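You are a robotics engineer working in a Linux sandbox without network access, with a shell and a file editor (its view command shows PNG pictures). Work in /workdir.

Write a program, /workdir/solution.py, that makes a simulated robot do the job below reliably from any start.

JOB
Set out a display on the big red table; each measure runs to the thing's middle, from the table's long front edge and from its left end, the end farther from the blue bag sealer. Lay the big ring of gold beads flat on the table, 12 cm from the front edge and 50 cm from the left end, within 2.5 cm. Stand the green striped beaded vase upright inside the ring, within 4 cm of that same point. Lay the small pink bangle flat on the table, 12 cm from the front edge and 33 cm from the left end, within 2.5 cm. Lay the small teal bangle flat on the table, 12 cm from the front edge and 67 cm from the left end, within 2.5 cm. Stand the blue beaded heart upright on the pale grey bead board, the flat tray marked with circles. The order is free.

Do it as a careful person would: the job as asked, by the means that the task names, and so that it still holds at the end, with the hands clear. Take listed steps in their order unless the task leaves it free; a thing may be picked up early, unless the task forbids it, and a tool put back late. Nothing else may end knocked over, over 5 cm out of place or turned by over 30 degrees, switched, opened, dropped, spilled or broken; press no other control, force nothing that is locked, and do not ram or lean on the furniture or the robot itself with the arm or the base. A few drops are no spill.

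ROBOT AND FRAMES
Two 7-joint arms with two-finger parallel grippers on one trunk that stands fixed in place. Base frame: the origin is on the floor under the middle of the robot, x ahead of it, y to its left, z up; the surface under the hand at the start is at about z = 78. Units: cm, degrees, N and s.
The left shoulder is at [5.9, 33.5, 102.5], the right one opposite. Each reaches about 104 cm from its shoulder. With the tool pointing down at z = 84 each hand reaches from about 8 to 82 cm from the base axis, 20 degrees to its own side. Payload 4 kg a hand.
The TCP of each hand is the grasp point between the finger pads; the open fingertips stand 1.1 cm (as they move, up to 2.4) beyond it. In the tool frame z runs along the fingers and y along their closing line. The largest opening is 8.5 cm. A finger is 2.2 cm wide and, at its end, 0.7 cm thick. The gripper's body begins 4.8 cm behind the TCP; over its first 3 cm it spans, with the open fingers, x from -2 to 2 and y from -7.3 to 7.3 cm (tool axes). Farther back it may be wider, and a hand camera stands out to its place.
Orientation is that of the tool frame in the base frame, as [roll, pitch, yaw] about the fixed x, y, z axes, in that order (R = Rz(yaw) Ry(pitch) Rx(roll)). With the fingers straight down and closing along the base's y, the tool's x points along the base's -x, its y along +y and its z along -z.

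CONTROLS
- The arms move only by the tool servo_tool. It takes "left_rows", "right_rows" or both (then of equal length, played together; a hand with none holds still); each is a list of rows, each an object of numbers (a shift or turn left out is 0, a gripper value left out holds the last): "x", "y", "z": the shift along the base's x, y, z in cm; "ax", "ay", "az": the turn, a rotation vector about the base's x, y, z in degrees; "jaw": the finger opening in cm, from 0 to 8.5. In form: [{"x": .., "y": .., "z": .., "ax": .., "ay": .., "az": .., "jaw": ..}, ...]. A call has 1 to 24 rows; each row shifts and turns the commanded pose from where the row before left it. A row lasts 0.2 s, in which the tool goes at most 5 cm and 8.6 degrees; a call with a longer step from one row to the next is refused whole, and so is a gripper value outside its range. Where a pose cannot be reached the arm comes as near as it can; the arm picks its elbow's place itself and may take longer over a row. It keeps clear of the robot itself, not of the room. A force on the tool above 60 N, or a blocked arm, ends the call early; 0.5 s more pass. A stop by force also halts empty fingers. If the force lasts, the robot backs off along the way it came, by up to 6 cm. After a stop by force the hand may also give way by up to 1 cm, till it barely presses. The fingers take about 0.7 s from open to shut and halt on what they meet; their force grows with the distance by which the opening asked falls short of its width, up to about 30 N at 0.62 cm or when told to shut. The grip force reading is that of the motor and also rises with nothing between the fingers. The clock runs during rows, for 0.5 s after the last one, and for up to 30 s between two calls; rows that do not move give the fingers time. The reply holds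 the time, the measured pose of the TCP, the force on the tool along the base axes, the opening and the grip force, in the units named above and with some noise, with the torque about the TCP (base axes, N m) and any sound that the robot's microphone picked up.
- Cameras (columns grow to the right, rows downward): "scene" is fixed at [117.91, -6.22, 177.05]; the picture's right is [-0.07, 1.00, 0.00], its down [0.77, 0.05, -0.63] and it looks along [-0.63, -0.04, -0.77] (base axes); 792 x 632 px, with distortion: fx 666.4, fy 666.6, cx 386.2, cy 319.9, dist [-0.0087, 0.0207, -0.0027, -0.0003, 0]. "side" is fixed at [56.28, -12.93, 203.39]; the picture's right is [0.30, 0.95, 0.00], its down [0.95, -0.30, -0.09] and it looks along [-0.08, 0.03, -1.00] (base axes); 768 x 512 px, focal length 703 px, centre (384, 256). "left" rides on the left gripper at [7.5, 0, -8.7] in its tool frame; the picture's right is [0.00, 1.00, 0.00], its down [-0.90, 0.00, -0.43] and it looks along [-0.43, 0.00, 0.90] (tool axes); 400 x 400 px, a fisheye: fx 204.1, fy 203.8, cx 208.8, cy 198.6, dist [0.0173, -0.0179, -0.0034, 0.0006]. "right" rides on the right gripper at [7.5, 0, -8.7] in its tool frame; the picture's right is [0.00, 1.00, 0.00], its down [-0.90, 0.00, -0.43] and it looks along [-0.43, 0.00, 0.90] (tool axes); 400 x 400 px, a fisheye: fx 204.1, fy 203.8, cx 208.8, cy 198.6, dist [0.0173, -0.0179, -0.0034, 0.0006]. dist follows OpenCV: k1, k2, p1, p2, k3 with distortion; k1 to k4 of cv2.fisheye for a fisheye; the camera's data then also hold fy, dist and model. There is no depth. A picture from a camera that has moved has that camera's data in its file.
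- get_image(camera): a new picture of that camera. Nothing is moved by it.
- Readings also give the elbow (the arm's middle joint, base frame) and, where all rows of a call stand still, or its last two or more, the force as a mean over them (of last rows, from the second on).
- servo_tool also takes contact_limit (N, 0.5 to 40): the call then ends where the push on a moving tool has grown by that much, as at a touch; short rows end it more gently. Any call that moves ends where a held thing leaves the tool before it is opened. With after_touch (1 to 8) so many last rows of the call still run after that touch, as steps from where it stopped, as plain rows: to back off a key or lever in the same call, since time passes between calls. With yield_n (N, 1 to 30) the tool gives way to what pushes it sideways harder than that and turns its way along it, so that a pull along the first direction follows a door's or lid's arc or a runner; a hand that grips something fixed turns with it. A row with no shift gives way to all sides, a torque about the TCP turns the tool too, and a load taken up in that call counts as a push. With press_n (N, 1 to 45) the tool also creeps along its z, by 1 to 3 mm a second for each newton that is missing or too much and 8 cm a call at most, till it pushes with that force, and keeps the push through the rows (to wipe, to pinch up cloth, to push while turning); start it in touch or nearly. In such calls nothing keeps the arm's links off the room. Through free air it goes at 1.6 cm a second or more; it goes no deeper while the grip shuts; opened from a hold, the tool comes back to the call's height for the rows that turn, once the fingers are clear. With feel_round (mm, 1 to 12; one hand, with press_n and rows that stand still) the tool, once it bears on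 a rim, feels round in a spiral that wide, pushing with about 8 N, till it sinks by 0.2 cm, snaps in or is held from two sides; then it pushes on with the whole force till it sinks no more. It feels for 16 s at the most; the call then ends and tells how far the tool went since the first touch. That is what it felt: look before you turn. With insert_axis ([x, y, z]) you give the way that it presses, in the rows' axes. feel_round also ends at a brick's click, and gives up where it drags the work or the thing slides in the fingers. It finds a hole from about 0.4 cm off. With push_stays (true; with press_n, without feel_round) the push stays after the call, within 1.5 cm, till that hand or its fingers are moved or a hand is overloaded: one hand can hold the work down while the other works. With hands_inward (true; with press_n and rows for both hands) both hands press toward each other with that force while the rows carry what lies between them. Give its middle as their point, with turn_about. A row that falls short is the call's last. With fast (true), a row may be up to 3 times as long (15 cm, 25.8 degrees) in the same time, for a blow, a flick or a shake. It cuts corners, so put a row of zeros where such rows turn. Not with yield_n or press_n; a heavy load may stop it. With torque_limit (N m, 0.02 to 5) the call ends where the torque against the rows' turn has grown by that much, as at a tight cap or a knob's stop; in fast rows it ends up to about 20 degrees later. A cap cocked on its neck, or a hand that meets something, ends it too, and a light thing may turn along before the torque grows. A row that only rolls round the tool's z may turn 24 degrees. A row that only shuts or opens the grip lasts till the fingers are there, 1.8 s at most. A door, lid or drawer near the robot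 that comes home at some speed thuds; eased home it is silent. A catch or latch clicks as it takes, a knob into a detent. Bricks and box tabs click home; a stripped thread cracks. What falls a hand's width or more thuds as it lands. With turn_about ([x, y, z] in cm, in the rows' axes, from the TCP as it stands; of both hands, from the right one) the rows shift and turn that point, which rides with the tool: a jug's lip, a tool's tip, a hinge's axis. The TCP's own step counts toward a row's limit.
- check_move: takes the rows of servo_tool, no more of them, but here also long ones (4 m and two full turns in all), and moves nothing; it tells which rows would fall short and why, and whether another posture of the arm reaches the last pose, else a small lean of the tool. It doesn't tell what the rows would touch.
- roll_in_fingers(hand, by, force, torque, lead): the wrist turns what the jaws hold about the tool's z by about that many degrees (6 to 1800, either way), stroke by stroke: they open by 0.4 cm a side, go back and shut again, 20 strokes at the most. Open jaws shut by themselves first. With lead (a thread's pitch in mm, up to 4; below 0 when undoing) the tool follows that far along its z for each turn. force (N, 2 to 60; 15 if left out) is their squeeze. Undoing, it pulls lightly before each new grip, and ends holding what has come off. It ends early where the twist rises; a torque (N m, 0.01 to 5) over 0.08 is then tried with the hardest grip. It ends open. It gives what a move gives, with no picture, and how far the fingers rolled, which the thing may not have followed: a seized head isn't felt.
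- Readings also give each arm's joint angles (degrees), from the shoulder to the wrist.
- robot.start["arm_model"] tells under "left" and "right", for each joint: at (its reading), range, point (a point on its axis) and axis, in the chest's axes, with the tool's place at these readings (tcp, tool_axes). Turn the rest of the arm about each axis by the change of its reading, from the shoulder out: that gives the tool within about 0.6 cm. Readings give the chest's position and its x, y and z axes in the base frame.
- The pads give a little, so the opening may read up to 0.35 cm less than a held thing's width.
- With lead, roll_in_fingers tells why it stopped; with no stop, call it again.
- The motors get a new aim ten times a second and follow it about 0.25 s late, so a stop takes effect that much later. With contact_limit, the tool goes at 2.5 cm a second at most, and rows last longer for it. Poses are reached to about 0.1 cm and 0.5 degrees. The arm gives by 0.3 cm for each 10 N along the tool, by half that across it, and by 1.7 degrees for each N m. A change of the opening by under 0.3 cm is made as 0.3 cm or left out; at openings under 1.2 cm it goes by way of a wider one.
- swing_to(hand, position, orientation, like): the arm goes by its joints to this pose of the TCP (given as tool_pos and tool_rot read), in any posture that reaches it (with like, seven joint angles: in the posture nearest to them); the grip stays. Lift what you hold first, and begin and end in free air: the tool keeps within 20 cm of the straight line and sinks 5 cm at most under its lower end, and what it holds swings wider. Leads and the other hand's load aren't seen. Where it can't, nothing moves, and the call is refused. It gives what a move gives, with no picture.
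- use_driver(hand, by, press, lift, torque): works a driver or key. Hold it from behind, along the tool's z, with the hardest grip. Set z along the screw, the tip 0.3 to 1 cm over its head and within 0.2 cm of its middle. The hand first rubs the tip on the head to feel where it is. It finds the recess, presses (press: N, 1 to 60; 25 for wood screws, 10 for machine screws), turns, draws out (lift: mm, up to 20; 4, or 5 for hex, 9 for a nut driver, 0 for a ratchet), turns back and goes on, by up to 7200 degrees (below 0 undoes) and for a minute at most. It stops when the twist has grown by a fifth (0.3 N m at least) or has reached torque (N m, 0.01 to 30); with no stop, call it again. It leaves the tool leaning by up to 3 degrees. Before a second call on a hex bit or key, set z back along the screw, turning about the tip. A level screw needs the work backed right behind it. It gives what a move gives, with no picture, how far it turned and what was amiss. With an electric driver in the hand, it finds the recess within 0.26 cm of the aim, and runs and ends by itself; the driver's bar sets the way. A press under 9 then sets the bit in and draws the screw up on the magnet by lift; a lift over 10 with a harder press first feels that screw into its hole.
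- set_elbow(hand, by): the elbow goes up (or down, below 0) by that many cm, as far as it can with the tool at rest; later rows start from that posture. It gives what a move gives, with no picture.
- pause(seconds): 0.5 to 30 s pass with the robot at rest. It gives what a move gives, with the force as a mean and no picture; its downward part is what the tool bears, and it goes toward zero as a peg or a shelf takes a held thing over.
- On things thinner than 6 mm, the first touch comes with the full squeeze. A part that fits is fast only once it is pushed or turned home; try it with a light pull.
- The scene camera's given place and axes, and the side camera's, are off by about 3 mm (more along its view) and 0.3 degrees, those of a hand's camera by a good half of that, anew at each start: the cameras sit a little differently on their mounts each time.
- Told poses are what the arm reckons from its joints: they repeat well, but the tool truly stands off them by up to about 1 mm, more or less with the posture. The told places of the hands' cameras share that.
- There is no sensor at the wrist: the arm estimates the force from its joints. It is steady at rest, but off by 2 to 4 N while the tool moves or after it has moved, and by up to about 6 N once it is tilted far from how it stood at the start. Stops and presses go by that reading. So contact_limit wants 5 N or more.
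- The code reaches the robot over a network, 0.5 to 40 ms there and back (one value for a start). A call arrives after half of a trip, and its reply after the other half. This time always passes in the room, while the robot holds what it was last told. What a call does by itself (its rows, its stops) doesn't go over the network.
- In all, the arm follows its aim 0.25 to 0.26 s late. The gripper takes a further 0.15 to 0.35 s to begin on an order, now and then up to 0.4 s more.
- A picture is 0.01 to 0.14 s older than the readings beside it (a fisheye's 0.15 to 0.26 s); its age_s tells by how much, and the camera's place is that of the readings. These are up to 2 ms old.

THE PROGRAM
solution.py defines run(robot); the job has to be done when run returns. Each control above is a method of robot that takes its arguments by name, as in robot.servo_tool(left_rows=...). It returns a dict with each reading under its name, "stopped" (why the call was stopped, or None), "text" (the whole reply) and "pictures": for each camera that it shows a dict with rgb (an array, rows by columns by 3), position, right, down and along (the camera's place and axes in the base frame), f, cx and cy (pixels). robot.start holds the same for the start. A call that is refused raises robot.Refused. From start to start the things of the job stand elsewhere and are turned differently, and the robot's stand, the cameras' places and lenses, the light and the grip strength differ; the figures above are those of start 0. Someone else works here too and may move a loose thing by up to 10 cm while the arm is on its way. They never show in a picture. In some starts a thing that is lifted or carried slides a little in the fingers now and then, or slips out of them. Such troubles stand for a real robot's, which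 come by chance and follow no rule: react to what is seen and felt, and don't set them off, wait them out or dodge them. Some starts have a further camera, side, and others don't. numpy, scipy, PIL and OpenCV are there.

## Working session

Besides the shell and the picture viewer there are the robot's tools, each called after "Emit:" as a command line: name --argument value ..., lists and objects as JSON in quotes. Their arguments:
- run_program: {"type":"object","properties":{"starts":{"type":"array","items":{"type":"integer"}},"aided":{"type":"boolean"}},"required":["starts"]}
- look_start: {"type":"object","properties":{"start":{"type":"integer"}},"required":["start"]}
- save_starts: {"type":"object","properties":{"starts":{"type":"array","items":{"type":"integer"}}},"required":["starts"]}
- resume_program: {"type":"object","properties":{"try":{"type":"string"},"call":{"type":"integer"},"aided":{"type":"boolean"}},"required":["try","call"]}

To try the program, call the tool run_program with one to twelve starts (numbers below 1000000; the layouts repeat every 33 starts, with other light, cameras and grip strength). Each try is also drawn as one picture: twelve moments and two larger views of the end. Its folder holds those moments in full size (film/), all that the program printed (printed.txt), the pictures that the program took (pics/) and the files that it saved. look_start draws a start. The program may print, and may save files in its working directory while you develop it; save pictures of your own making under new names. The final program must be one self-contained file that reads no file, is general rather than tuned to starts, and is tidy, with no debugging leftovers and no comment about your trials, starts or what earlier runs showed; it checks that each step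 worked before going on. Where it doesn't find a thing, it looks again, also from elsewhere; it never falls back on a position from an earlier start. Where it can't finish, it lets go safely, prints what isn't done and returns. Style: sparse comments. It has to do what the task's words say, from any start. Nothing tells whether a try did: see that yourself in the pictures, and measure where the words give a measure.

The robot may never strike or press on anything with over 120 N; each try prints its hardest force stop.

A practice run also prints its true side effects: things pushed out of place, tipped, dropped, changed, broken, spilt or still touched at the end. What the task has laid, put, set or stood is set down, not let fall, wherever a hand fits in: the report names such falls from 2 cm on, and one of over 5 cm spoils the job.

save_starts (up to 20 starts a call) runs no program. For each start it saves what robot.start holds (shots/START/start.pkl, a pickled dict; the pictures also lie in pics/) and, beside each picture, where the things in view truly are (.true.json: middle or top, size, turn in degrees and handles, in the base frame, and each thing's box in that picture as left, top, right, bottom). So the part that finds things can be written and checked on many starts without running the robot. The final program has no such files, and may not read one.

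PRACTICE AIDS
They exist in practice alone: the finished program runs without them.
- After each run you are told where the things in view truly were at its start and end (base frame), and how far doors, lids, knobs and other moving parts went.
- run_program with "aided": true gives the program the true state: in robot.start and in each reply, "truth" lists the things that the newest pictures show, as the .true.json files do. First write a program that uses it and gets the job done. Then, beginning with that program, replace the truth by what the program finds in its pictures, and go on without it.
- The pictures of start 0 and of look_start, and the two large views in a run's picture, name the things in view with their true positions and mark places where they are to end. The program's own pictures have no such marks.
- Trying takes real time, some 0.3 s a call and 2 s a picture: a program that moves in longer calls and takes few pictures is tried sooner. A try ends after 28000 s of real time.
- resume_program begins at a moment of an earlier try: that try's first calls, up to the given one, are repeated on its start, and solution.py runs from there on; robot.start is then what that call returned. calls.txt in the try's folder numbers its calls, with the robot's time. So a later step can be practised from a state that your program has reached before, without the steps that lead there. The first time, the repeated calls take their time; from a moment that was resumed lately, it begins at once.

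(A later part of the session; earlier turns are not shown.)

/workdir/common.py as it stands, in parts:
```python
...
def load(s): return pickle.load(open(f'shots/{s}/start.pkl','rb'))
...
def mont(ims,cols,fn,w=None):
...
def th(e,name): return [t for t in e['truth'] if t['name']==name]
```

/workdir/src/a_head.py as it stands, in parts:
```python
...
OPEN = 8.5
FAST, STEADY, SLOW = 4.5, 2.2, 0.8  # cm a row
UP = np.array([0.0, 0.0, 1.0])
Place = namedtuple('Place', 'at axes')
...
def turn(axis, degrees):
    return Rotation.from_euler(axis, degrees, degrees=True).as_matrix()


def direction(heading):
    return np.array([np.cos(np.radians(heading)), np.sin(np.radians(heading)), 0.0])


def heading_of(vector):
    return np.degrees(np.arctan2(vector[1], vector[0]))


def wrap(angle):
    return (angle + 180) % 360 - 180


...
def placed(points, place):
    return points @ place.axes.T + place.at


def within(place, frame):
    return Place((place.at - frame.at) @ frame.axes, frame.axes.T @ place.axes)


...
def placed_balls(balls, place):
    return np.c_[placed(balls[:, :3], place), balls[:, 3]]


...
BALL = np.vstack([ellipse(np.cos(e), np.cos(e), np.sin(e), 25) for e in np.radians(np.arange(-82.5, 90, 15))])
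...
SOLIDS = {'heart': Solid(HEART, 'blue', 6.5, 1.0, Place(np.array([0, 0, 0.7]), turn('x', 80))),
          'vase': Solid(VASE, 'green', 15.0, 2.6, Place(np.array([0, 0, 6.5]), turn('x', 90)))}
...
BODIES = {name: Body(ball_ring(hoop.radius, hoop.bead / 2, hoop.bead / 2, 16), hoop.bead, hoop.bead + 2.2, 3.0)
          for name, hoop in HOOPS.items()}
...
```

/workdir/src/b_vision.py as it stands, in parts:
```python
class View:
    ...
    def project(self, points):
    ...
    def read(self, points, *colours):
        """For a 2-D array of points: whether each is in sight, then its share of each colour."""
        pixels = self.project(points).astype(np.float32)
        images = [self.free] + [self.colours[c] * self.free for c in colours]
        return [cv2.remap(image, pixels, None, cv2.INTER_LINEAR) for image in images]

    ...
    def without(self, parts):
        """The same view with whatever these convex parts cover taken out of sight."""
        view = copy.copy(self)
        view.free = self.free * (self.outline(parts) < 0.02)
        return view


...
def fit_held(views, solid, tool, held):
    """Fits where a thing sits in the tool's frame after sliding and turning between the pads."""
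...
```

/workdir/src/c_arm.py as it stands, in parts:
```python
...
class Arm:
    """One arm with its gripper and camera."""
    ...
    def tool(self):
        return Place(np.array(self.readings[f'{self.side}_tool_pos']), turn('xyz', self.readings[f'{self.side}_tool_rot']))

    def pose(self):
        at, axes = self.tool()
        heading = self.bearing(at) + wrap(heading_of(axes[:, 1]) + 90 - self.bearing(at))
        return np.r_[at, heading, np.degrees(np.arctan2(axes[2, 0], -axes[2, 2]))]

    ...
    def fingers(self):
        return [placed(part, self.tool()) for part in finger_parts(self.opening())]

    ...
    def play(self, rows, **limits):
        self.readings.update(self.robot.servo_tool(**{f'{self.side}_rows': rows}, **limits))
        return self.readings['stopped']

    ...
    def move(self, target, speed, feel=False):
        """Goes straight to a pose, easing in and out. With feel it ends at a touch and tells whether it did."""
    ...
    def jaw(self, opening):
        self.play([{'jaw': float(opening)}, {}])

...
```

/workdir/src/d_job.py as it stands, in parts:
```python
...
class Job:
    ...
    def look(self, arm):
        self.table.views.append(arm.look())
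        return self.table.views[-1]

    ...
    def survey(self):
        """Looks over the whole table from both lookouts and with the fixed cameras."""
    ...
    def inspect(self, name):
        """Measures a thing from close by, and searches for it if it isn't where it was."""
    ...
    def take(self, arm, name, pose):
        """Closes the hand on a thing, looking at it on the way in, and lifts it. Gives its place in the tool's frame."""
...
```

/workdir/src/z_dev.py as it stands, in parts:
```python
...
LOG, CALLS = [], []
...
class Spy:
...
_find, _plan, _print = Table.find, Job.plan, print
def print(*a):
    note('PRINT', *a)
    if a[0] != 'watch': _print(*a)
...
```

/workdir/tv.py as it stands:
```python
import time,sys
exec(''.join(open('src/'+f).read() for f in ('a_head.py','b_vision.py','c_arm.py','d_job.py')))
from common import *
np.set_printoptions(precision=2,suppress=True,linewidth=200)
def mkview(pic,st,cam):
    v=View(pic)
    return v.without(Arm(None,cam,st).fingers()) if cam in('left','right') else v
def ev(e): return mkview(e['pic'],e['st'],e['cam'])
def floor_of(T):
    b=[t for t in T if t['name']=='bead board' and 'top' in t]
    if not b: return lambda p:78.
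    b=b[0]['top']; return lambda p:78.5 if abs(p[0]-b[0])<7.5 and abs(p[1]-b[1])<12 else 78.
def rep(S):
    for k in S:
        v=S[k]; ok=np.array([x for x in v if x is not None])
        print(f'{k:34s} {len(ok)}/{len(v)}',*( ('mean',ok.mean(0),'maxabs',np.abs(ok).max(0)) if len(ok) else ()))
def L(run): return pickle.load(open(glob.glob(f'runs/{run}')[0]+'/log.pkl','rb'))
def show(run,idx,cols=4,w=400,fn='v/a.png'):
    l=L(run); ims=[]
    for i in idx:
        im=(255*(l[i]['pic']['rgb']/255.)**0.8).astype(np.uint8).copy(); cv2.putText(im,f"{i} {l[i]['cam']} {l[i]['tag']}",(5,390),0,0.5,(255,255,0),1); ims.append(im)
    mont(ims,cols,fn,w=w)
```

Emit:
run_program --starts '[40,41,44,45,46,47]' --aided true

```text
start 40: the program ran to its end; ended at 325 s after 214 calls; force stops 0; side effects: none; picture: runs/008_start40/film.png
truly, at the start (base frame, cm): bead ring middle [47.1, -12.1, 79.0], turned 108.0 degrees; threading table front edge top [47.5, -9.0, 78.0], turned -90.0 degrees; striped beaded vase middle [55.1, -40.2, 93.4], turned -45.0 degrees; bead bangle middle [75.0, 3.7, 79.1], turned -90.0 degrees; bead bangle middle [75.5, -6.3, 79.1], turned -90.0 degrees; beaded heart middle [56.0, 42.1, 83.4], turned -151.0 degrees; bead board top [75.0, -1.3, 78.5], turned -90.0 degrees
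truly, at the end (base frame, cm): bead ring middle [47.2, 6.2, 79.0], turned 123.0 degrees; threading table front edge top [47.5, -9.0, 78.0], turned -90.0 degrees; striped beaded vase middle [47.1, 6.4, 93.4], turned 7.0 degrees; bead bangle middle [47.2, 23.0, 78.6], turned -92.0 degrees; bead bangle middle [47.1, -10.8, 78.6], turned -114.0 degrees; beaded heart middle [75.0, -1.5, 83.9], turned 154.0 degrees; bead board top [75.0, -1.3, 78.5], turned -90.0 degrees; jar lid middle [72.0, -24.8, 87.4], turned -90.0 degrees; bag sealer time dial middle [67.1, -38.5, 83.2], turned to 0.0 degrees (shut 0.0, open 180.0); beaded duck middle [67.9, 25.2, 81.7], turned -110.0 degrees
truly, parts that move: bag sealer time dial turns from 0 (shut) to 180 (open) degrees: 0 at the start, 0 to 0 on the way, 0 at the end; bead spinner power switch turns from -28 (shut) to 28 (open) degrees: -28 at the start, -28 to -28 on the way, -28 at the end; bead gauge power switch turns from -28 (shut) to 28 (open) degrees: -28 at the start, -28 to -28 on the way, -28 at the end; counting scale tare button slides from 0 (shut) to 2 (open) mm: -0 at the start, -0 to -0 on the way, -0 at the end; bag sealer power switch turns from -28 (shut) to 28 (open) degrees: -28 at the start, -28 to -28 on the way, -28 at the end; bag sealer arm turns from -13 (shut) to 0 (open) degrees: -13 at the start, -13 to -13 on the way, -13 at the end
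The display is set out.

start 41: the program ran to its end; ended at 329 s after 215 calls; force stops 0; side effects: none; picture: runs/008_start41/film.png
truly, at the start (base frame, cm): bead ring middle [49.2, -11.6, 79.0], turned -179.0 degrees; threading table front edge top [52.5, -14.0, 78.0], turned -90.0 degrees; striped beaded vase middle [51.5, -61.6, 93.4], turned 136.0 degrees; bead bangle middle [73.9, -5.0, 79.1], turned -90.0 degrees; bead bangle middle [74.4, -15.0, 79.1], turned -90.0 degrees; beaded heart middle [52.9, 38.6, 83.4], turned -44.0 degrees; bead board top [73.9, -10.0, 78.5], turned -90.0 degrees; jar lid middle [70.9, -33.5, 87.4], turned -90.0 degrees; screw-top jar middle [70.9, -33.5, 82.9], turned -90.0 degrees; beaded duck middle [66.8, 16.5, 81.7], turned -110.0 degrees; beaded pen pot middle [75.9, -27.0, 82.3], turned -90.0 degrees; bag sealer time dial middle [72.1, -43.5, 83.2], turned to 0.0 degrees (shut 0.0, open 180.0); bead cup middle [70.9, 25.0, 81.8], turned -90.0 degrees; thread spool middle [70.9, 9.0, 80.2], turned -90.0 degrees; bead board middle [73.9, -10.0, 78.6], turned -90.0 degrees; bead cup middle [72.9, 34.0, 81.8], turned -90.0 degrees
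truly, at the end (base frame, cm): bead ring middle [52.1, 0.7, 79.0], turned -171.0 degrees; threading table front edge top [52.5, -14.0, 78.0], turned -90.0 degrees; striped beaded vase middle [52.4, 0.1, 93.4], turned -155.0 degrees; bead bangle middle [52.2, 18.2, 78.6], turned -94.0 degrees; bead bangle middle [52.2, -16.0, 78.6], turned -103.0 degrees; beaded heart middle [73.4, -9.4, 83.9], turned -33.0 degrees; bead board top [74.0, -10.1, 78.5], turned -90.0 degrees; jar lid middle [70.9, -33.5, 87.4], turned -90.0 degrees; screw-top jar middle [70.9, -33.5, 82.9], turned -90.0 degrees
truly, parts that move: bag sealer time dial turns from 0 (shut) to 180 (open) degrees: 0 at the start, 0 to 0 on the way, 0 at the end; bead gauge power switch turns from -28 (shut) to 28 (open) degrees: -28 at the start, -28 to -28 on the way, -28 at the end; counting scale tare button slides from 0 (shut) to 2 (open) mm: -0 at the start, -0 to -0 on the way, -0 at the end; bag sealer power switch turns from -28 (shut) to 28 (open) degrees: -28 at the start, -28 to -28 on the way, -28 at the end; bag sealer arm turns from -13 (shut) to 0 (open) degrees: -13 at the start, -13 to -13 on the way, -13 at the end
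The display is set out.

start 44: the program ran to its end; ended at 341 s after 219 calls; force stops 0; side effects: none; picture: runs/008_start44/film.png
truly, at the start (base frame, cm): bead ring middle [42.3, -25.0, 79.0], turned -33.0 degrees; threading table front edge top [47.5, -14.0, 78.0], turned -90.0 degrees; striped beaded vase middle [50.3, -53.1, 93.4], turned 174.0 degrees; bead bangle middle [70.4, -5.0, 79.1], turned -90.0 degrees; bead bangle middle [70.9, -15.0, 79.1], turned -90.0 degrees; beaded heart middle [57.6, 37.1, 83.4], turned -89.0 degrees; bead board top [70.4, -10.0, 78.5], turned -90.0 degrees; beaded duck middle [63.3, 16.5, 81.7], turned -110.0 degrees; bead cup middle [67.4, 25.0, 81.8], turned -90.0 degrees; thread spool middle [67.4, 9.0, 80.2], turned -90.0 degrees; jar lid middle [67.4, -33.5, 87.4], turned -90.0 degrees; bead cup middle [69.4, 34.0, 81.8], turned -90.0 degrees
truly, at the end (base frame, cm): bead ring middle [47.2, 1.3, 79.0], turned -3.0 degrees; threading table front edge top [47.5, -14.0, 78.0], turned -90.0 degrees; striped beaded vase middle [47.7, 1.3, 93.4], turned -116.0 degrees; bead bangle middle [47.6, 18.6, 78.6], turned -76.0 degrees; bead bangle middle [47.6, -15.7, 78.6], turned -125.0 degrees; beaded heart middle [69.7, -9.7, 83.9], turned 146.0 degrees; bead board top [70.4, -10.0, 78.5], turned -90.0 degrees; jar lid middle [67.4, -33.5, 87.4], turned -90.0 degrees; screw-top jar middle [67.4, -33.5, 82.9], turned -90.0 degrees; bag sealer time dial middle [67.1, -43.5, 83.2], turned to 0.0 degrees (shut 0.0, open 180.0); bead cup middle [67.4, 25.0, 81.8], turned -90.0 degrees; beaded duck middle [63.3, 16.5, 81.7], turned -110.0 degrees; bead cup middle [69.4, 34.0, 81.8], turned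 -90.0 degrees
truly, parts that move: bag sealer time dial turns from 0 (shut) to 180 (open) degrees: 0 at the start, 0 to 0 on the way, 0 at the end; bag sealer power switch turns from -28 (shut) to 28 (open) degrees: -28 at the start, -28 to -28 on the way, -28 at the end; counting scale tare button slides from 0 (shut) to 2 (open) mm: -0 at the start, -0 to -0 on the way, -0 at the end; bead spinner power switch turns from -28 (shut) to 28 (open) degrees: -28 at the start, -28 to -28 on the way, -28 at the end; bag sealer arm turns from -13 (shut) to 0 (open) degrees: -13 at the start, -13 to -13 on the way, -13 at the end
The display is set out.

start 45: the program ran to its end; ended at 370 s after 248 calls; force stops 0; side effects: none; picture: runs/008_start45/film.png
truly, at the start (base frame, cm): bead ring middle [58.3, -8.1, 79.0], turned -13.0 degrees; threading table front edge top [47.5, -9.0, 78.0], turned -90.0 degrees; striped beaded vase middle [46.5, -48.0, 93.4], turned -67.0 degrees; bead bangle middle [79.4, 0.0, 79.1], turned -90.0 degrees; bead bangle middle [79.9, -10.0, 79.1], turned -90.0 degrees; beaded heart middle [47.2, 40.4, 83.4], turned 148.0 degrees; bead board top [79.4, -5.0, 78.5], turned -90.0 degrees; bag sealer time dial middle [67.1, -38.5, 83.2], turned to 0.0 degrees (shut 0.0, open 180.0); jar lid middle [76.4, -28.5, 87.4], turned -90.0 degrees
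truly, at the end (base frame, cm): bead ring middle [47.2, 6.4, 79.0], turned 4.0 degrees; threading table front edge top [47.5, -9.0, 78.0], turned -90.0 degrees; striped beaded vase middle [47.4, 5.3, 93.4], turned -13.0 degrees; bead bangle middle [47.3, 23.7, 78.6], turned -168.0 degrees; bead bangle middle [47.2, -10.6, 78.6], turned -23.0 degrees; beaded heart middle [79.3, -4.7, 83.9], turned 154.0 degrees; bead board top [79.5, -5.0, 78.5], turned -90.0 degrees; bag sealer time dial middle [67.1, -38.5, 83.2], turned to 0.0 degrees (shut 0.0, open 180.0); jar lid middle [76.4, -28.5, 87.4], turned -90.0 degrees
truly, parts that move: bag sealer time dial turns from 0 (shut) to 180 (open) degrees: 0 at the start, 0 to 0 on the way, 0 at the end; bead gauge power switch turns from -28 (shut) to 28 (open) degrees: -28 at the start, -28 to -28 on the way, -28 at the end; bead spinner power switch turns from -28 (shut) to 28 (open) degrees: -28 at the start, -28 to -28 on the way, -28 at the end; counting scale tare button slides from 0 (shut) to 2 (open) mm: -0 at the start, -0 to -0 on the way, -0 at the end; bag sealer power switch turns from -28 (shut) to 28 (open) degrees: -28 at the start, -28 to -28 on the way, -28 at the end; bag sealer arm turns from -13 (shut) to 0 (open) degrees: -13 at the start, -13 to -13 on the way, -13 at the end
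the pink slipped out of the fingers
The display is set out.

start 46: the program ran to its end; ended at 356 s after 235 calls; force stops 0; side effects: none; picture: runs/008_start46/film.png
truly, at the start (base frame, cm): bead ring middle [54.0, -22.5, 79.0], turned -24.0 degrees; threading table front edge top [52.5, -14.0, 78.0], turned -90.0 degrees; striped beaded vase middle [49.9, -49.4, 93.4], turned 114.0 degrees; bead bangle middle [80.0, -2.2, 79.1], turned -90.0 degrees; bead bangle middle [80.5, -12.2, 79.1], turned -90.0 degrees; beaded heart middle [58.9, 38.5, 83.4], turned -141.0 degrees; bead board top [80.0, -7.2, 78.5], turned -90.0 degrees; beaded duck middle [72.9, 19.4, 81.7], turned -110.0 degrees; jar lid middle [77.0, -30.7, 87.4], turned -90.0 degrees; thread spool middle [77.0, 11.8, 80.2], turned -90.0 degrees; bead cup middle [77.0, 27.8, 81.8], turned -90.0 degrees
truly, at the end (base frame, cm): bead ring middle [52.1, 1.5, 79.0], turned 0.0 degrees; threading table front edge top [52.5, -14.0, 78.0], turned -90.0 degrees; striped beaded vase middle [52.0, 1.6, 93.4], turned 171.0 degrees; bead bangle middle [51.9, 18.4, 78.6], turned -115.0 degrees; bead bangle middle [51.8, -15.6, 78.6], turned -6.0 degrees; beaded heart middle [79.5, -7.7, 83.9], turned 149.0 degrees; bead board top [80.1, -7.2, 78.5], turned -90.0 degrees; jar lid middle [77.0, -30.7, 87.4], turned -90.0 degrees
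truly, parts that move: bag sealer time dial turns from 0 (shut) to 180 (open) degrees: 0 at the start, 0 to 0 on the way, 0 at the end; bag sealer power switch turns from -28 (shut) to 28 (open) degrees: -28 at the start, -28 to -28 on the way, -28 at the end; bag sealer arm turns from -13 (shut) to 0 (open) degrees: -13 at the start, -13 to -13 on the way, -13 at the end; bead spinner power switch turns from -28 (shut) to 28 (open) degrees: -28 at the start, -28 to -28 on the way, -28 at the end; bead gauge power switch turns from -28 (shut) to 28 (open) degrees: -28 at the start, -28 to -28 on the way, -28 at the end; counting scale tare button slides from 0 (shut) to 2 (open) mm: -0 at the start, -0 to -0 on the way, -0 at the end
the teal slipped out of the fingers
The display is set out.

start 47: the program ran to its end; ended at 327 s after 213 calls; force stops 0; side effects: none; picture: runs/008_start47/film.png
truly, at the start (base frame, cm): bead ring middle [58.0, -15.9, 79.0], turned -15.0 degrees; threading table front edge top [52.5, -4.0, 78.0], turned -90.0 degrees; striped beaded vase middle [52.4, -57.7, 93.4], turned 151.0 degrees; bead bangle middle [75.2, 5.0, 79.1], turned -90.0 degrees; bead bangle middle [75.7, -5.0, 79.1], turned -90.0 degrees; beaded heart middle [47.0, 43.8, 83.4], turned 179.0 degrees; bead board top [75.2, 0.0, 78.5], turned -90.0 degrees; jar lid middle [72.2, -23.5, 87.4], turned -90.0 degrees; beaded duck middle [68.1, 26.5, 81.7], turned -110.0 degrees; thread spool middle [72.2, 19.0, 80.2], turned -90.0 degrees; screw-top jar middle [72.2, -23.5, 82.9], turned -90.0 degrees; bead cup middle [72.2, 35.0, 81.8], turned -90.0 degrees
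truly, at the end (base frame, cm): bead ring middle [51.5, 10.2, 79.0], turned 5.0 degrees; threading table front edge top [52.5, -4.0, 78.0], turned -90.0 degrees; striped beaded vase middle [51.3, 10.1, 93.4], turned -138.0 degrees; bead bangle middle [52.0, 27.3, 78.6], turned -64.0 degrees; bead bangle middle [51.6, -6.8, 78.6], turned -103.0 degrees; beaded heart middle [74.9, -0.5, 83.9], turned 154.0 degrees; bead board top [75.3, -0.1, 78.5], turned -90.0 degrees; jar lid middle [72.2, -23.5, 87.4], turned -90.0 degrees; bag sealer time dial middle [72.1, -33.5, 83.2], turned to 0.0 degrees (shut 0.0, open 180.0); beaded duck middle [68.1, 26.5, 81.7], turned -110.0 degrees
truly, parts that move: bag sealer time dial turns from 0 (shut) to 180 (open) degrees: 0 at the start, 0 to 0 on the way, 0 at the end; counting scale tare button slides from 0 (shut) to 2 (open) mm: -0 at the start, -0 to -0 on the way, -0 at the end; bag sealer power switch turns from -28 (shut) to 28 (open) degrees: -28 at the start, -28 to -28 on the way, -28 at the end; bag sealer arm turns from -13 (shut) to 0 (open) degrees: -13 at the start, -13 to -13 on the way, -13 at the end
The display is set out.
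```

```bash
cd /workdir && python events.py runs/008_* | cut -c1-260; grep -h "PRINT\|PLAN" runs/008_*/out.txt | cut -c1-150
```

```text
== runs/008_start40
== runs/008_start41
108 296.3 put r striped beaded vase [52.2  0.5 96.9] -> [52.2  0.2 93.4] yaw -155.0 -156.0 tilt 0 1 tcp [ 52.2   0.5 107.2] [ 52.2   0.7 104. ] o 6.64 rel [-0.3 -0.1 -0.5]
== runs/008_start44
15 44.0 put>follow r bead ring [ 42.1 -25.   82. ] -> [ 47.2 -19.4  81.6] yaw -32.0 -24.0 tilt 0 4 tcp [ 43.6 -30.8  83.7] [ 49.4 -24.9  83.6] o 1.96 rel [-0.1 -0.   0.3]
16 48.2 put>follow r bead ring [ 47.2 -19.4  81.6] -> [47.3  1.3 81.4] yaw -24.0 -3.0 tilt 4 8 tcp [ 49.4 -24.9  83.6] [51.3 -3.  83.7] o 1.96 rel [-0.1  0.1  0.4]
19 53.3 put r bead ring [47.3  1.3 81.3] -> [47.2  1.3 79.1] yaw -3.0 -3.0 tilt 8 1 tcp [51.3 -3.1 83.7] [51.3 -3.1 80.6] o 1.96 rel [-0.1 -0.1 -0.8]
36 94.2 put>follow r pink [70.5 -4.7 82.2] -> [59.1  6.9 81.8] yaw -86.0 -83.0 tilt 1 3 tcp [68.3 -2.2 84.3] [56.5  9.2 84. ] o 1.32 rel [-0.   0.1  0.1]
40 103.1 put>release r pink [47.6 18.7 78.7] -> [47.6 18.6 78.6] yaw -75.0 -76.0 tilt 2 0 tcp [44.8 20.6 80.8] [44.8 20.6 80.7] o 3.4 rel [-0.1  0.1 -0. ]
== runs/008_start45
14 44.3 put>follow r bead ring [58.3 -8.  82. ] -> [47.   6.4 81.8] yaw -14.0 4.0 tilt 0 2 tcp [ 61.  -13.3  83.6] [51.2  2.3 83.6] o 2.01 rel [0.  0.1 0.2]
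35 99.5 put>follow l pink [63.3 11.5 81.8] -> [46.8 20.9 78.6] yaw -108.0 -160.0 tilt 0 0 tcp [64.7 14.7 84.1] [49.5 26.1 83.8] o 0.0 rel [0.4 2.  3.3]
94 236.6 put>follow l beaded heart [63.2 18.1 86.1] -> [79.2 -4.3 86.5] yaw 151.0 154.0 tilt 0 2 tcp [62.9 18.3 88.5] [78.9 -4.3 88.8] o 5.37 rel [-0.  -0.1 -0.2]
118 317.9 put>follow r striped beaded vase [ 46.6 -48.   99.9] -> [ 50.5 -21.9  99.7] yaw -67.0 -45.0 tilt 0 0 tcp [ 46.7 -47.9 110.3] [ 51.  -20.8 110.2] o 6.6 rel [-0.2 -0.  -1.1]
== runs/008_start46
54 141.1 put>follow r teal [ 80.6 -12.1  82.1] -> [ 68.  -11.8  78.7] yaw -90.0 -22.0 tilt 0 0 tcp [ 79.  -15.   84.4] [ 68.  -16.3  84.2] o 0.0 rel [-1.2 -1.2  3. ]
91 227.8 put>follow l beaded heart [62.2 12.4 86.4] -> [79.6 -6.8 86.2] yaw -175.0 150.0 tilt 0 5 tcp [61.7 12.3 88.8] [79.4 -6.7 88.7] o 5.32 rel [-0.3  0.  -0.1]
96 241.1 put>release l beaded heart [79.6 -7.4 84.1] -> [79.5 -7.6 84. ] yaw 150.0 149.0 tilt 5 0 tcp [79.5 -7.2 86.5] [79.5 -7.2 86.5] o 5.99 rel [-0.   0.2  0.1]
== runs/008_start47
12 39.2 take r bead ring [ 58.  -15.9  79. ] -> [ 57.4 -16.1  79. ] yaw -15.0 -20.0 tilt 0 0 tcp [ 55.8 -10.5  80.6] [ 55.8 -10.5  80.6] o 1.96 rel [-0.6  0.   0. ]
51 129.6 take r teal [75.7 -5.1 79.1] -> [75.4 -5.4 82. ] yaw -90.0 -98.0 tilt 0 9 tcp [73.5 -2.6 81.4] [73.5 -2.7 84.4] o 1.16 rel [-0.4  0.  -0.1]
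55 139.1 put>release r teal [51.6 -6.8 79.1] -> [51.6 -6.8 78.6] yaw -102.0 -103.0 tilt 8 0 tcp [49.9 -4.  81.4] [49.9 -4.  81.4] o 3.4 rel [-0.1 -0.   0.5]
   PLAN ring ('left', array([ 51.55,  -8.17,  80.59, -47.96,   0.  ])) 0.1s
   PLAN pink ('left', array([ 75.33,   7.29,  81.31, -11.21,  16.  ])) 0.1s
   PLAN teal ('right', array([73.46, -3.62, 81.31, 33.31, 16.  ])) 0.1s
   PLAN heart ('left', array([55.51, 41.98, 85.82, 28.78, 24.  ])) 0.3s
PRINT watch heart [ 0.12 -0.13  0.11] -0.7584801785190494 0.9666778963227498
   PLAN vase ('right', array([ 55.05, -40.2 , 103.7 ,  47.24,  90.  ])) 0.0s
PRINT watch vase [-0.12  0.09  0.35] -0.25973414786863147 0.7433223511597857
PRINT The display is set out.
   PLAN ring ('left', array([ 44.69, -15.64,  80.59, -46.21,   0.  ])) 0.1s
   PLAN pink ('right', array([76.03, -7.2 , 81.33, 47.02, 20.  ])) 0.2s
   PLAN teal ('right', array([ 72.61, -11.86,  81.23,  27.27,   8.  ])) 0.1s
   PLAN heart ('left', array([ 52.65,  38.86,  85.78, -43.95,  30.  ])) 0.2s
PRINT watch heart [-0.73  0.03 -1.  ] 6.714290584075452 0.9415273125863577
   PLAN vase ('right', array([ 51.53, -61.37, 103.7 ,  23.58,  90.  ])) 0.0s
PRINT watch vase [-0.05 -0.01 -0.41] 0.48545596428835486 0.7391847471911284
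PRINT The display is set out.
   PLAN ring ('right', array([ 43.77, -30.7 ,  80.59,  13.33,   0.  ])) 0.1s
   PLAN pink ('right', array([68.39, -2.18, 81.23, 35.92,  8.  ])) 0.1s
   PLAN teal ('right', array([ 69.31, -11.88,  81.17,  27.99,   4.  ])) 0.1s
   PLAN heart ('left', array([58.01, 36.91, 85.81, 90.65, 26.  ])) 0.3s
PRINT watch heart [ 0.66 -0.12  0.21] -7.121284482498736 0.9480233001830981
   PLAN vase ('right', array([ 50.41, -52.96, 103.7 ,  31.38,  90.  ])) 0.0s
PRINT watch vase [-0.26 -0.04 -0.12] -0.9340792512067376 0.7219951159850883
PRINT The display is set out.
   PLAN ring ('right', array([ 61.04, -13.21,  80.59,  26.06,   0.  ])) 0.1s
   PLAN pink ('left', array([ 80.04,   3.7 ,  81.34, -12.24,  24.  ])) 0.2s
PRINT the pink slipped out of the fingers
   PLAN pink ('left', array([ 48.12,  24.19,  80.6 , -16.94,   0.  ])) 0.1s
   PLAN teal ('right', array([ 78.7 , -12.83,  81.34, -18.21,  24.  ])) 0.2s
   PLAN heart ('left', array([ 47.07,  40.71,  85.76, -31.77,  32.  ])) 0.2s
PRINT watch heart [-0.32 -0.05 -1.44] 4.489764543366168 0.9583394495590999
   PLAN vase ('right', array([ 46.74, -47.87, 103.7 ,  35.62,  90.  ])) 0.0s
PRINT watch vase [-0.07 -0.05 -1.14] -1.0566545377714156 0.7501509903031507
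PRINT The display is set out.
   PLAN ring ('right', array([ 55.3 , -28.09,  80.59,  13.19,   0.  ])) 0.1s
   PLAN pink ('left', array([ 80.21,   1.43,  81.34, -13.64,  28.  ])) 0.2s
   PLAN teal ('right', array([ 78.91, -15.03,  81.34, -19.85,  24.  ])) 0.2s
PRINT the teal slipped out of the fingers
   PLAN teal ('right', array([ 68.33, -14.9 ,  80.6 ,   7.52,   0.  ])) 0.1s
   PLAN heart ('left', array([58.49, 38.29, 85.73, 39.82, 36.  ])) 0.2s
PRINT watch heart [-0.41 -0.25 -0.39] 0.757789636648935 0.94616125509863
   PLAN vase ('right', array([ 49.93, -49.18, 103.7 ,  35.4 ,  90.  ])) 0.0s
PRINT watch vase [-0.11 -0.17  0.57] -2.355821966634963 0.7439223519522865
PRINT The display is set out.
   PLAN ring ('right', array([ 55.88, -10.33,  80.59,  18.62,   0.  ])) 0.1s
   PLAN pink ('left', array([ 72.93,   2.05,  81.31, -34.6 ,  16.  ])) 0.1s
   PLAN teal ('right', array([73.45, -2.44, 81.31, 34.17, 16.  ])) 0.1s
   PLAN heart ('left', array([46.75, 43.5 , 85.85, -0.73, 20.  ])) 0.2s
PRINT watch heart [-0.5   0.23 -0.8 ] 5.345798958889431 0.9378465820160963
   PLAN vase ('right', array([ 52.11, -57.67, 103.7 ,  27.39,  90.  ])) 0.0s
PRINT watch vase [-0.16  0.12 -0.22] 0.508205697806657 0.746497918677614
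PRINT The display is set out.
```

```bash
cd /workdir && cat > t14.py <<'EOF'
from tv import *
def lean(p): return np.degrees(np.arctan2(p.axes[0,2],-p.axes[2,2]))
for run in sys.argv[1:]:
    l=pickle.load(open(run+'/log.pkl','rb'))
    W=[i for i,e in enumerate(l) if e['tag']=='put>watch']
    for j in W[::2]:
        obs,own=l[j],l[j+1]; ref=[e for e in l[:j] if e['tag']=='take'][-1]
        side=own['cam']; tool0=Arm(None,side,ref['st']).tool(); tool=Arm(None,side,own['st']).tool()
        name,tn,h=('vase','striped beaded vase',15.35) if abs(tool.axes[2,2])<0.3 else ('heart','beaded heart',5.45)
        t0=(th(ref,tn) or th(l[l.index(ref)-1],tn))[0]; t1=(th(obs,tn)+th(own,tn))[0]
        held=within(Place(np.array(t0['centre'])-(0,0,h),turn('z',t0['yaw'])),tool0)
        c1=(np.array(t1['centre'])-tool.at)@tool.axes; c0=placed(h*UP,held)
        vo=ev(obs).without(Arm(None,side,own['st']).fingers())
        a,oa=fit_held([vo],SOLIDS[name],tool,held); b0,ob0=fit_held([ev(ref)],SOLIDS[name],tool0,held); b,ob=fit_held([ev(own)],SOLIDS[name],tool,held)
        print(run[-7:],name,'true dc',c1-c0,'tilt',t1['tilt'],'| obs dc',placed(h*UP,a)-c0,'lean %.1f %.2f'%(lean(a)-lean(held),oa),'| own rel',placed(h*UP,b)-placed(h*UP,b0),'lean %.1f (abs %.1f)'%(lean(b)-lean(b0),lean(b)-lean(held)))
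EOF
sed -i 's/l\[l.index(ref)-1\]/l[[i for i,e in enumerate(l) if e is ref][0]-1]/' t14.py; python t14.py runs/008_*
```

```text
start40 heart true dc [-0.02 -0.05 -0.04] tilt 0 | obs dc [-0.07 -0.13 -0.5 ] lean 11.3 0.96 | own rel [ 0.09  0.03 -0.12] lean -2.1 (abs -11.2)
start40 vase true dc [-0.05  0.02 -0.06] tilt 0 | obs dc [-0.23  0.2   0.22] lean -1.0 0.84 | own rel [-0.03  0.03 -0.19] lean 0.6 (abs 1.9)
start41 heart true dc [ 0.06  0.06 -0.  ] tilt 0 | obs dc [-0.38 -0.52  0.01] lean 7.2 0.91 | own rel [0.03 0.   0.02] lean -1.6 (abs -14.0)
start41 vase true dc [-0.01 -0.    0.03] tilt 0 | obs dc [-1.39  1.36 -0.37] lean -4.5 0.84 | own rel [-0.01  0.02 -0.14] lean 0.3 (abs 1.6)
start44 heart true dc [-0.06  0.06 -0.03] tilt 0 | obs dc [-0.16 -0.35  0.31] lean -1.2 0.95 | own rel [-0.09 -0.01 -0.24] lean 3.1 (abs -11.9)
start44 vase true dc [-0.24 -0.05  0.02] tilt 0 | obs dc [-0.02  0.67 -0.21] lean 0.1 0.75 | own rel [-0.24 -0.07 -0.11] lean -0.2 (abs 0.6)
start45 heart true dc [-0.02 -0.1  -0.1 ] tilt 2 | obs dc [-0.36 -2.1   0.69] lean 10.3 0.93 | own rel [-0.06 -0.04 -0.38] lean 3.1 (abs -6.0)
start45 vase true dc [-0.26 -0.   -1.08] tilt 0 | obs dc [ 0.29  0.35 -1.13] lean -1.9 0.89 | own rel [-0.15 -0.01 -1.35] lean 0.8 (abs 1.1)
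start46 heart true dc [-0.37  0.05 -0.06] tilt 5 | obs dc [-0.32 -0.01 -0.8 ] lean 6.1 0.86 | own rel [-0.33 -0.08 -0.42] lean 1.2 (abs -2.1)
start46 vase true dc [-0.11 -0.01  0.01] tilt 0 | obs dc [-0.15  0.23  0.26] lean -0.5 0.81 | own rel [-0.   -0.09 -0.11] lean 0.4 (abs 0.7)
start47 heart true dc [ 0.04  0.03 -0.09] tilt 0 | obs dc [-0.18 -1.13  0.7 ] lean 5.6 0.88 | own rel [0.18 0.01 0.09] lean -3.7 (abs -11.7)
start47 vase true dc [-0.09  0.   -0.01] tilt 0 | obs dc [-0.65  0.52 -0.28] lean -0.9 0.84 | own rel [0.01 0.06 0.02] lean -0.1 (abs 1.7)
```

```bash
cd /workdir && cat > t15.py <<'EOF'
from tv import *
ims=[]
for run in ['runs/008_start46','runs/008_start45']:
    l=pickle.load(open(run+'/log.pkl','rb'))
    W=[i for i,e in enumerate(l) if e['tag']=='put>watch']
    for j in W[::2]:
        obs,own=l[j],l[j+1]; ref=[e for e in l[:j] if e['tag']=='take'][-1]
        ims+=[(255*(e['pic']['rgb']/255.)**0.7).astype(np.uint8) for e in (ref,own,obs)]
mont([ims[i] for i in (0,1,2,6,7,8,9,10)],4,'v/a.png')
EOF
python t15.py
```

```text
(no output)
```

View /workdir/v/a.png

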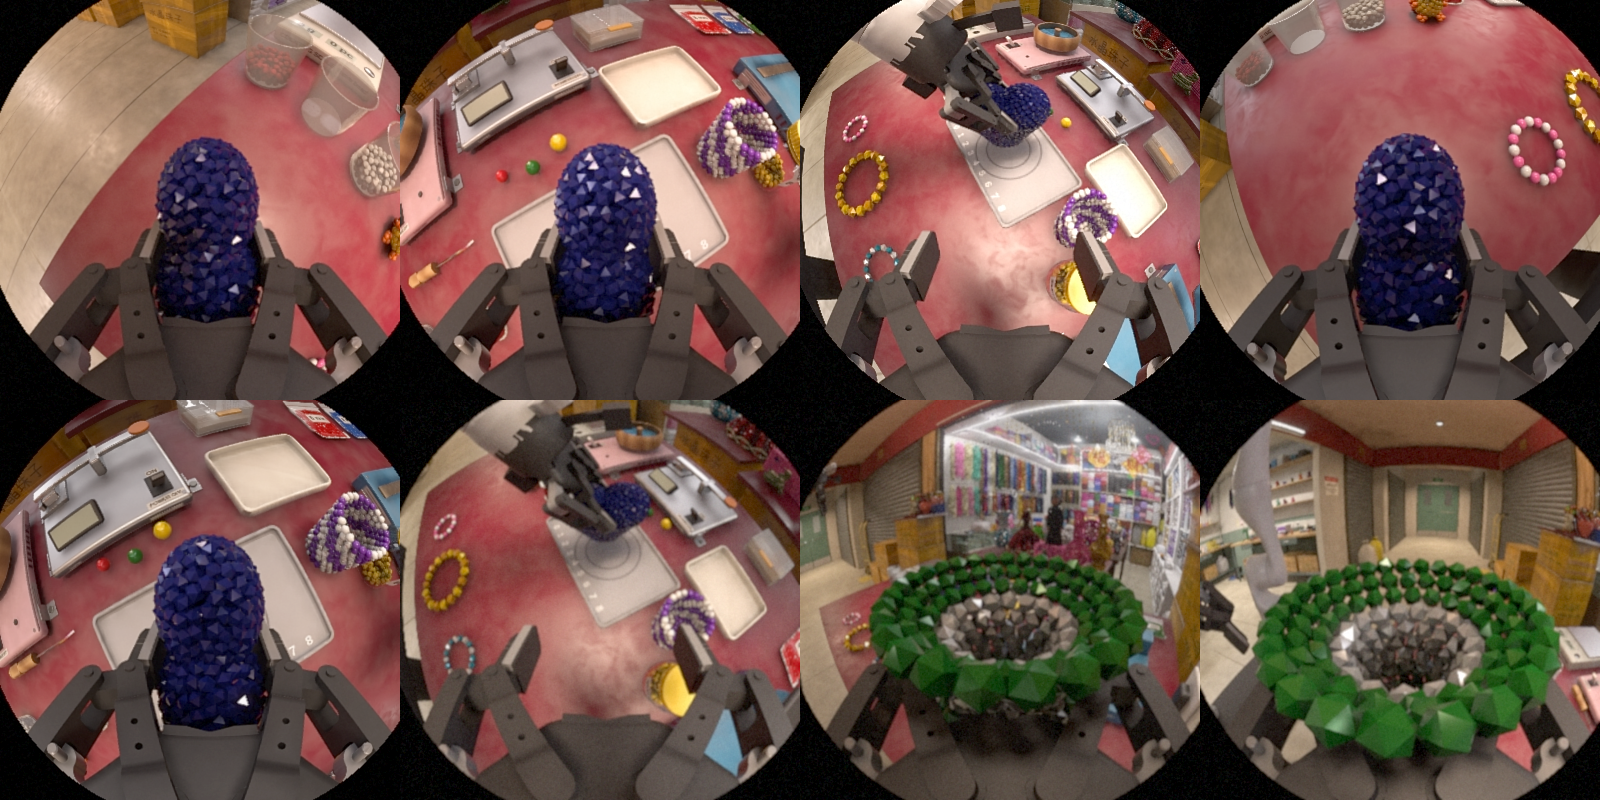

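```bash
cd /workdir && cat > t16.py <<'EOF'
from tv import *
from scipy.optimize import least_squares
def texture(v):
    g=np.log(v.picture['rgb'].astype(np.float32).sum(2)+10); g=cv2.GaussianBlur(g,(0,0),0.8)
    e=np.hypot(cv2.Sobel(g,-1,1,0),cv2.Sobel(g,-1,0,1))
    if MODE==0: d=g-cv2.GaussianBlur(g,(0,0),5)
    else: d=np.sqrt(e); d=d-cv2.GaussianBlur(d,(0,0),5)
    return np.tanh(d/np.sqrt(cv2.GaussianBlur(d*d,(0,0),6)+1e-4))
def slide(v0,t0,v1,t1,name,held):
    balls=placed_balls(BODIES[name].balls,held); P=(balls[:,None,:3]+balls[:,None,3:]*BALL); N=np.broadcast_to(BALL,P.shape).reshape(-1,3); P=P.reshape(-1,3)
    eye=(v0.at-t0.at)@t0.axes; ray=eye-P; ray/=np.linalg.norm(ray,axis=1,keepdims=True)
    ok=(ray*N).sum(1)>0.3
    for s in (0.2,1,2,3,4.5,6): ok&=(np.linalg.norm((P+s*ray)[:,None]-balls[:,:3],axis=2)-balls[:,3]).min(1)>0
    P=P[ok]; P=P[v0.read(placed(P,t0)[None],SOLIDS[name].colour)[1][0]>0.3]
    a,b=texture(v0),texture(v1)
    ref=cv2.remap(a,v0.project(placed(P,t0)[None]).astype(np.float32),None,cv2.INTER_LINEAR)[0]
    def score(X):
        R=Rotation.from_euler('y',X[:,2:3],degrees=True).as_matrix()
        Q=P@R.transpose(0,2,1)+np.c_[X[:,0],X[:,3],X[:,1]][:,None]
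        return (cv2.remap(b,v1.project(placed(Q,t1)).astype(np.float32),None,cv2.INTER_LINEAR)*ref).mean(1)/(ref*ref).mean()
    X=np.array(list(itertools.product(np.arange(-1.2,1.21,.12),np.arange(-0.6,1.51,.3),np.arange(-12,12.1,1.5),(-.1,0,.1)))); s=score(X); x=X[s.argmax()]
    for k in (1,.5,.25):
        X=x+k*np.array(list(itertools.product(range(-2,3),repeat=4)))*(.1,.15,1,.04); s=score(X); x=X[s.argmax()]
    return x,s.max(),len(P)
for run in sys.argv[1:]:
    l=pickle.load(open(run+'/log.pkl','rb'))
    W=[i for i,e in enumerate(l) if e['tag']=='put>watch']
    for j in W[::2]:
        obs,own=l[j],l[j+1]; i=[i for i,e in enumerate(l[:j]) if e['tag']=='take'][-1]; ref=l[i]
        side=own['cam']; tool0=Arm(None,side,ref['st']).tool(); tool=Arm(None,side,own['st']).tool()
        name,tn,h=('vase','striped beaded vase',15.35) if abs(tool.axes[2,2])<0.3 else ('heart','beaded heart',5.45)
        if name=='vase': continue
        t0=(th(ref,tn) or th(l[i-1],tn))[0]; t1=(th(obs,tn)+th(own,tn))[0]
        held=within(Place(np.array(t0['centre'])-(0,0,h),turn('z',t0['yaw'])),tool0)
        c1=(np.array(t1['centre'])-tool.at)@tool.axes; c0=placed(h*UP,held); out=[]
        for MODE in (0,1):
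            x,s,n=slide(ev(ref),tool0,ev(own),tool,name,held); out+=['|',turn('y',x[2])@c0+(x[0],x[3],x[1])-c0,'%.1f s %.2f'%(x[2],s)]
        print(run[-7:],name,'true dc',c1-c0,'tilt',t1['tilt'],*out,n)
EOF
time python t16.py runs/008_*
```

```text
start40 heart true dc [-0.02 -0.05 -0.04] tilt 0 | [0.08 0.02 0.01] 0.8 s 0.79 | [0.12 0.01 0.01] 1.0 s 0.58 95
start41 heart true dc [ 0.06  0.06 -0.  ] tilt 0 | [ 0.13 -0.01  0.03] 2.0 s 0.78 | [0.22 0.   0.  ] 2.5 s 0.53 87
start44 heart true dc [-0.06  0.06 -0.03] tilt 0 | [-0.14  0.   -0.01] -0.5 s 0.90 | [-0.    0.02 -0.07] 0.5 s 0.58 93
start45 heart true dc [-0.02 -0.1  -0.1 ] tilt 2 | [-0.38  0.08 -0.32] -5.0 s 0.84 | [-0.04  0.06 -0.12] -0.5 s 0.67 88
start46 heart true dc [-0.37  0.05 -0.06] tilt 5 | [ 0.68 -0.11  0.72] -7.5 s 0.44 | [ 0.47 -0.08  0.09] 6.5 s 0.44 88
start47 heart true dc [ 0.04  0.03 -0.09] tilt 0 | [ 0.11 -0.    0.09] 1.5 s 0.81 | [ 0.03 -0.01  0.04] 0.2 s 0.66 93
real	0m1.941s
user	0m1.933s
sys	0m0.212s
```

```bash
cd /workdir && tail -5 runs/005_start6/calls.txt | cut -c1-200; python events.py runs/005_start6 | cut -c1-250 | tail -8; python - <<'EOF'
from common import *
C=pickle.load(open('runs/005_start6/calls.pkl','rb'))
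st=C[-1][2]
for t in st['truth']:
    if 'heart' in t['name'] or 'board' in t['name']: print(t)
print({k:v for k,v in st.items() if 'tool' in k or 'joint' in k})
EOF
```

```text
103 141.8 s servo_tool
104 143.5 s servo_tool
105 146.0 s servo_tool
106 146.0 s get_image
107 146.0 s get_image
== runs/005_start6
52 106.8 jaw l beaded heart [81.6 -7.  85.1] -> [82.3 -6.  84.9] yaw 152.0 158.0 tilt 0 12 tcp [81.2 -6.7 87.5] [81.  -6.8 87.5] o 8.53 rel [ 0.1 -1.3  0.3]
53 108.5 move l beaded heart [82.3 -6.  84.9] -> [78.5 -6.1 81.3] yaw 158.0 -159.0 tilt 12 80 tcp [81.  -6.8 87.5] [77.2 -4.8 93. ] o 8.53 rel [-4.   1.8  8.3]
53 108.5 move l pink [83.1 -5.2 79.1] -> [86.  -5.6 79.1] yaw -90.0 -71.0 tilt 0 0 tcp [81.  -6.8 87.5] [77.2 -4.8 93. ] o 8.53 rel [ 3.  -1.2  8.4]
{'name': 'beaded heart', 'centre': [78.5, -6.1, 81.3], 'size': [11.8, 5.4, 10.9], 'yaw': -159.0, 'tilt': 80, 'foot_top_z': [77.7, 85.0]}
{'name': 'bead board', 'top': [82.9, -10.0, 78.5], 'size': [20.0, 12.0], 'yaw': -90.0}
{'name': 'bead board', 'centre': [82.9, -10.0, 78.6], 'size': [24.0, 15.0, 1.2], 'yaw': -90.0, 'tilt': 0, 'foot_top_z': [78.0, 79.2]}
{'left_tool_pos': [40.04, 42.02, 112.05], 'left_tool_rot': [179.8, -10.4, 0.0], 'left_joint angles': [-17.1, -2.0, 0.9, 95.8, -3.4, 76.5, 18.5], 'right_tool_pos': [52.42, -12.02, 103.37], 'right_tool_rot': [-109.1, -90.0, 21.2], 'right_joint angles': [-29.6, 53.5, -28.5, 98.0, 114.0, -79.0, -37.3], "right joints allow a turn about the tool's z of": [140.0, -260.0], "left joints allow a turn about the tool's z of": [150.0, -190.0]}
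```

View /workdir/runs/005_start6/film.png

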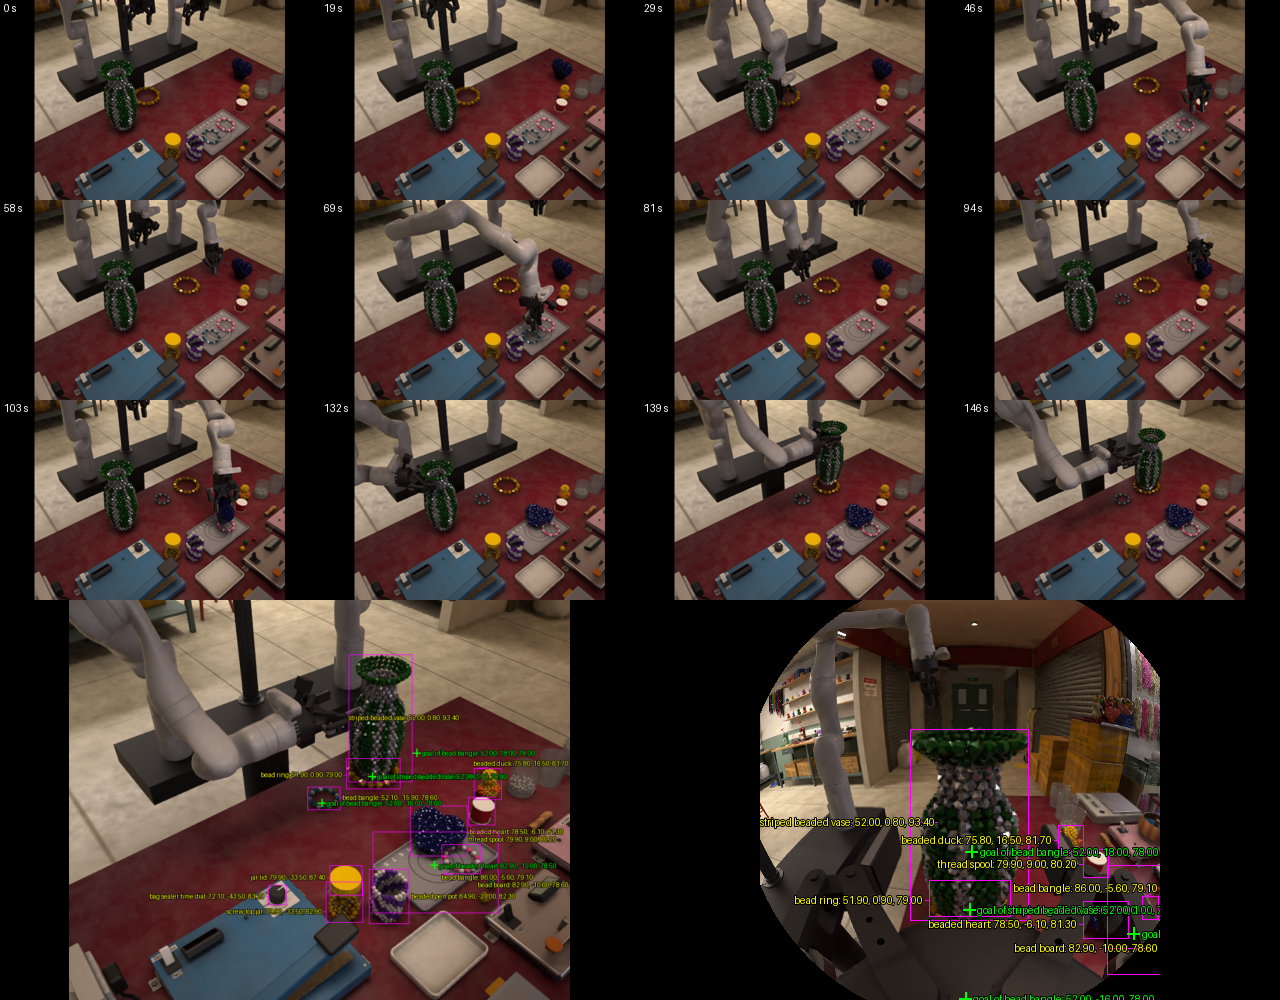

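```bash
cd /workdir && mkdir -p exp && cat > exp/common_exp.py <<'EOF'

def tr(job, name='beaded heart'):
    T=[t for t in job.robot.st.get('truth') or [] if t['name']==name]
    return T and {k:T[0][k] for k in ('centre','yaw','tilt')}
def rot_rows(vec, n, **kw): return [dict(zip(('ax','ay','az'),(np.array(vec,float)/n).tolist()),**kw) for _ in range(n)]+[{},{}]
EOF
cat > exp/e1.py <<'EOF'
def run(robot):
    job=Job(Spy(robot)); job.survey(); job.inspect('heart'); arm=job.arms[0]
    p=job.table.where['heart']; pose=np.r_[p.at+7*UP, wrap(2*heading_of(p.axes[:,0]))/2, 0]; pose[2]+=0.9
    held=job.take(arm,'heart',pose)
    arm.move(np.r_[52,32,arm.pose()[2],70,0],STEADY)
    arm.play(rot_rows(35*direction(70),8))
    arm.play([{'z':-0.6}]*8,contact_limit=6)
    arm.jaw(OPEN); arm.play([{'z':2}]*6+[{},{}]); arm.load=None
    arm.move(np.r_[48,30,105,0,10],FAST); arm.look(); _print(tr(job))
    pickle.dump(LOG, open('log.pkl', 'wb'))
EOF
cat > exp.sh <<'EOF'
#!/bin/bash
cd /workdir; cat src/a_head.py src/b_vision.py src/c_arm.py src/d_job.py src/z_dev.py exp/common_exp.py exp/$1.py > solution.py; python -c "import solution"
EOF
chmod +x exp.sh; ./exp.sh e1
```

```text
(no output)
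```

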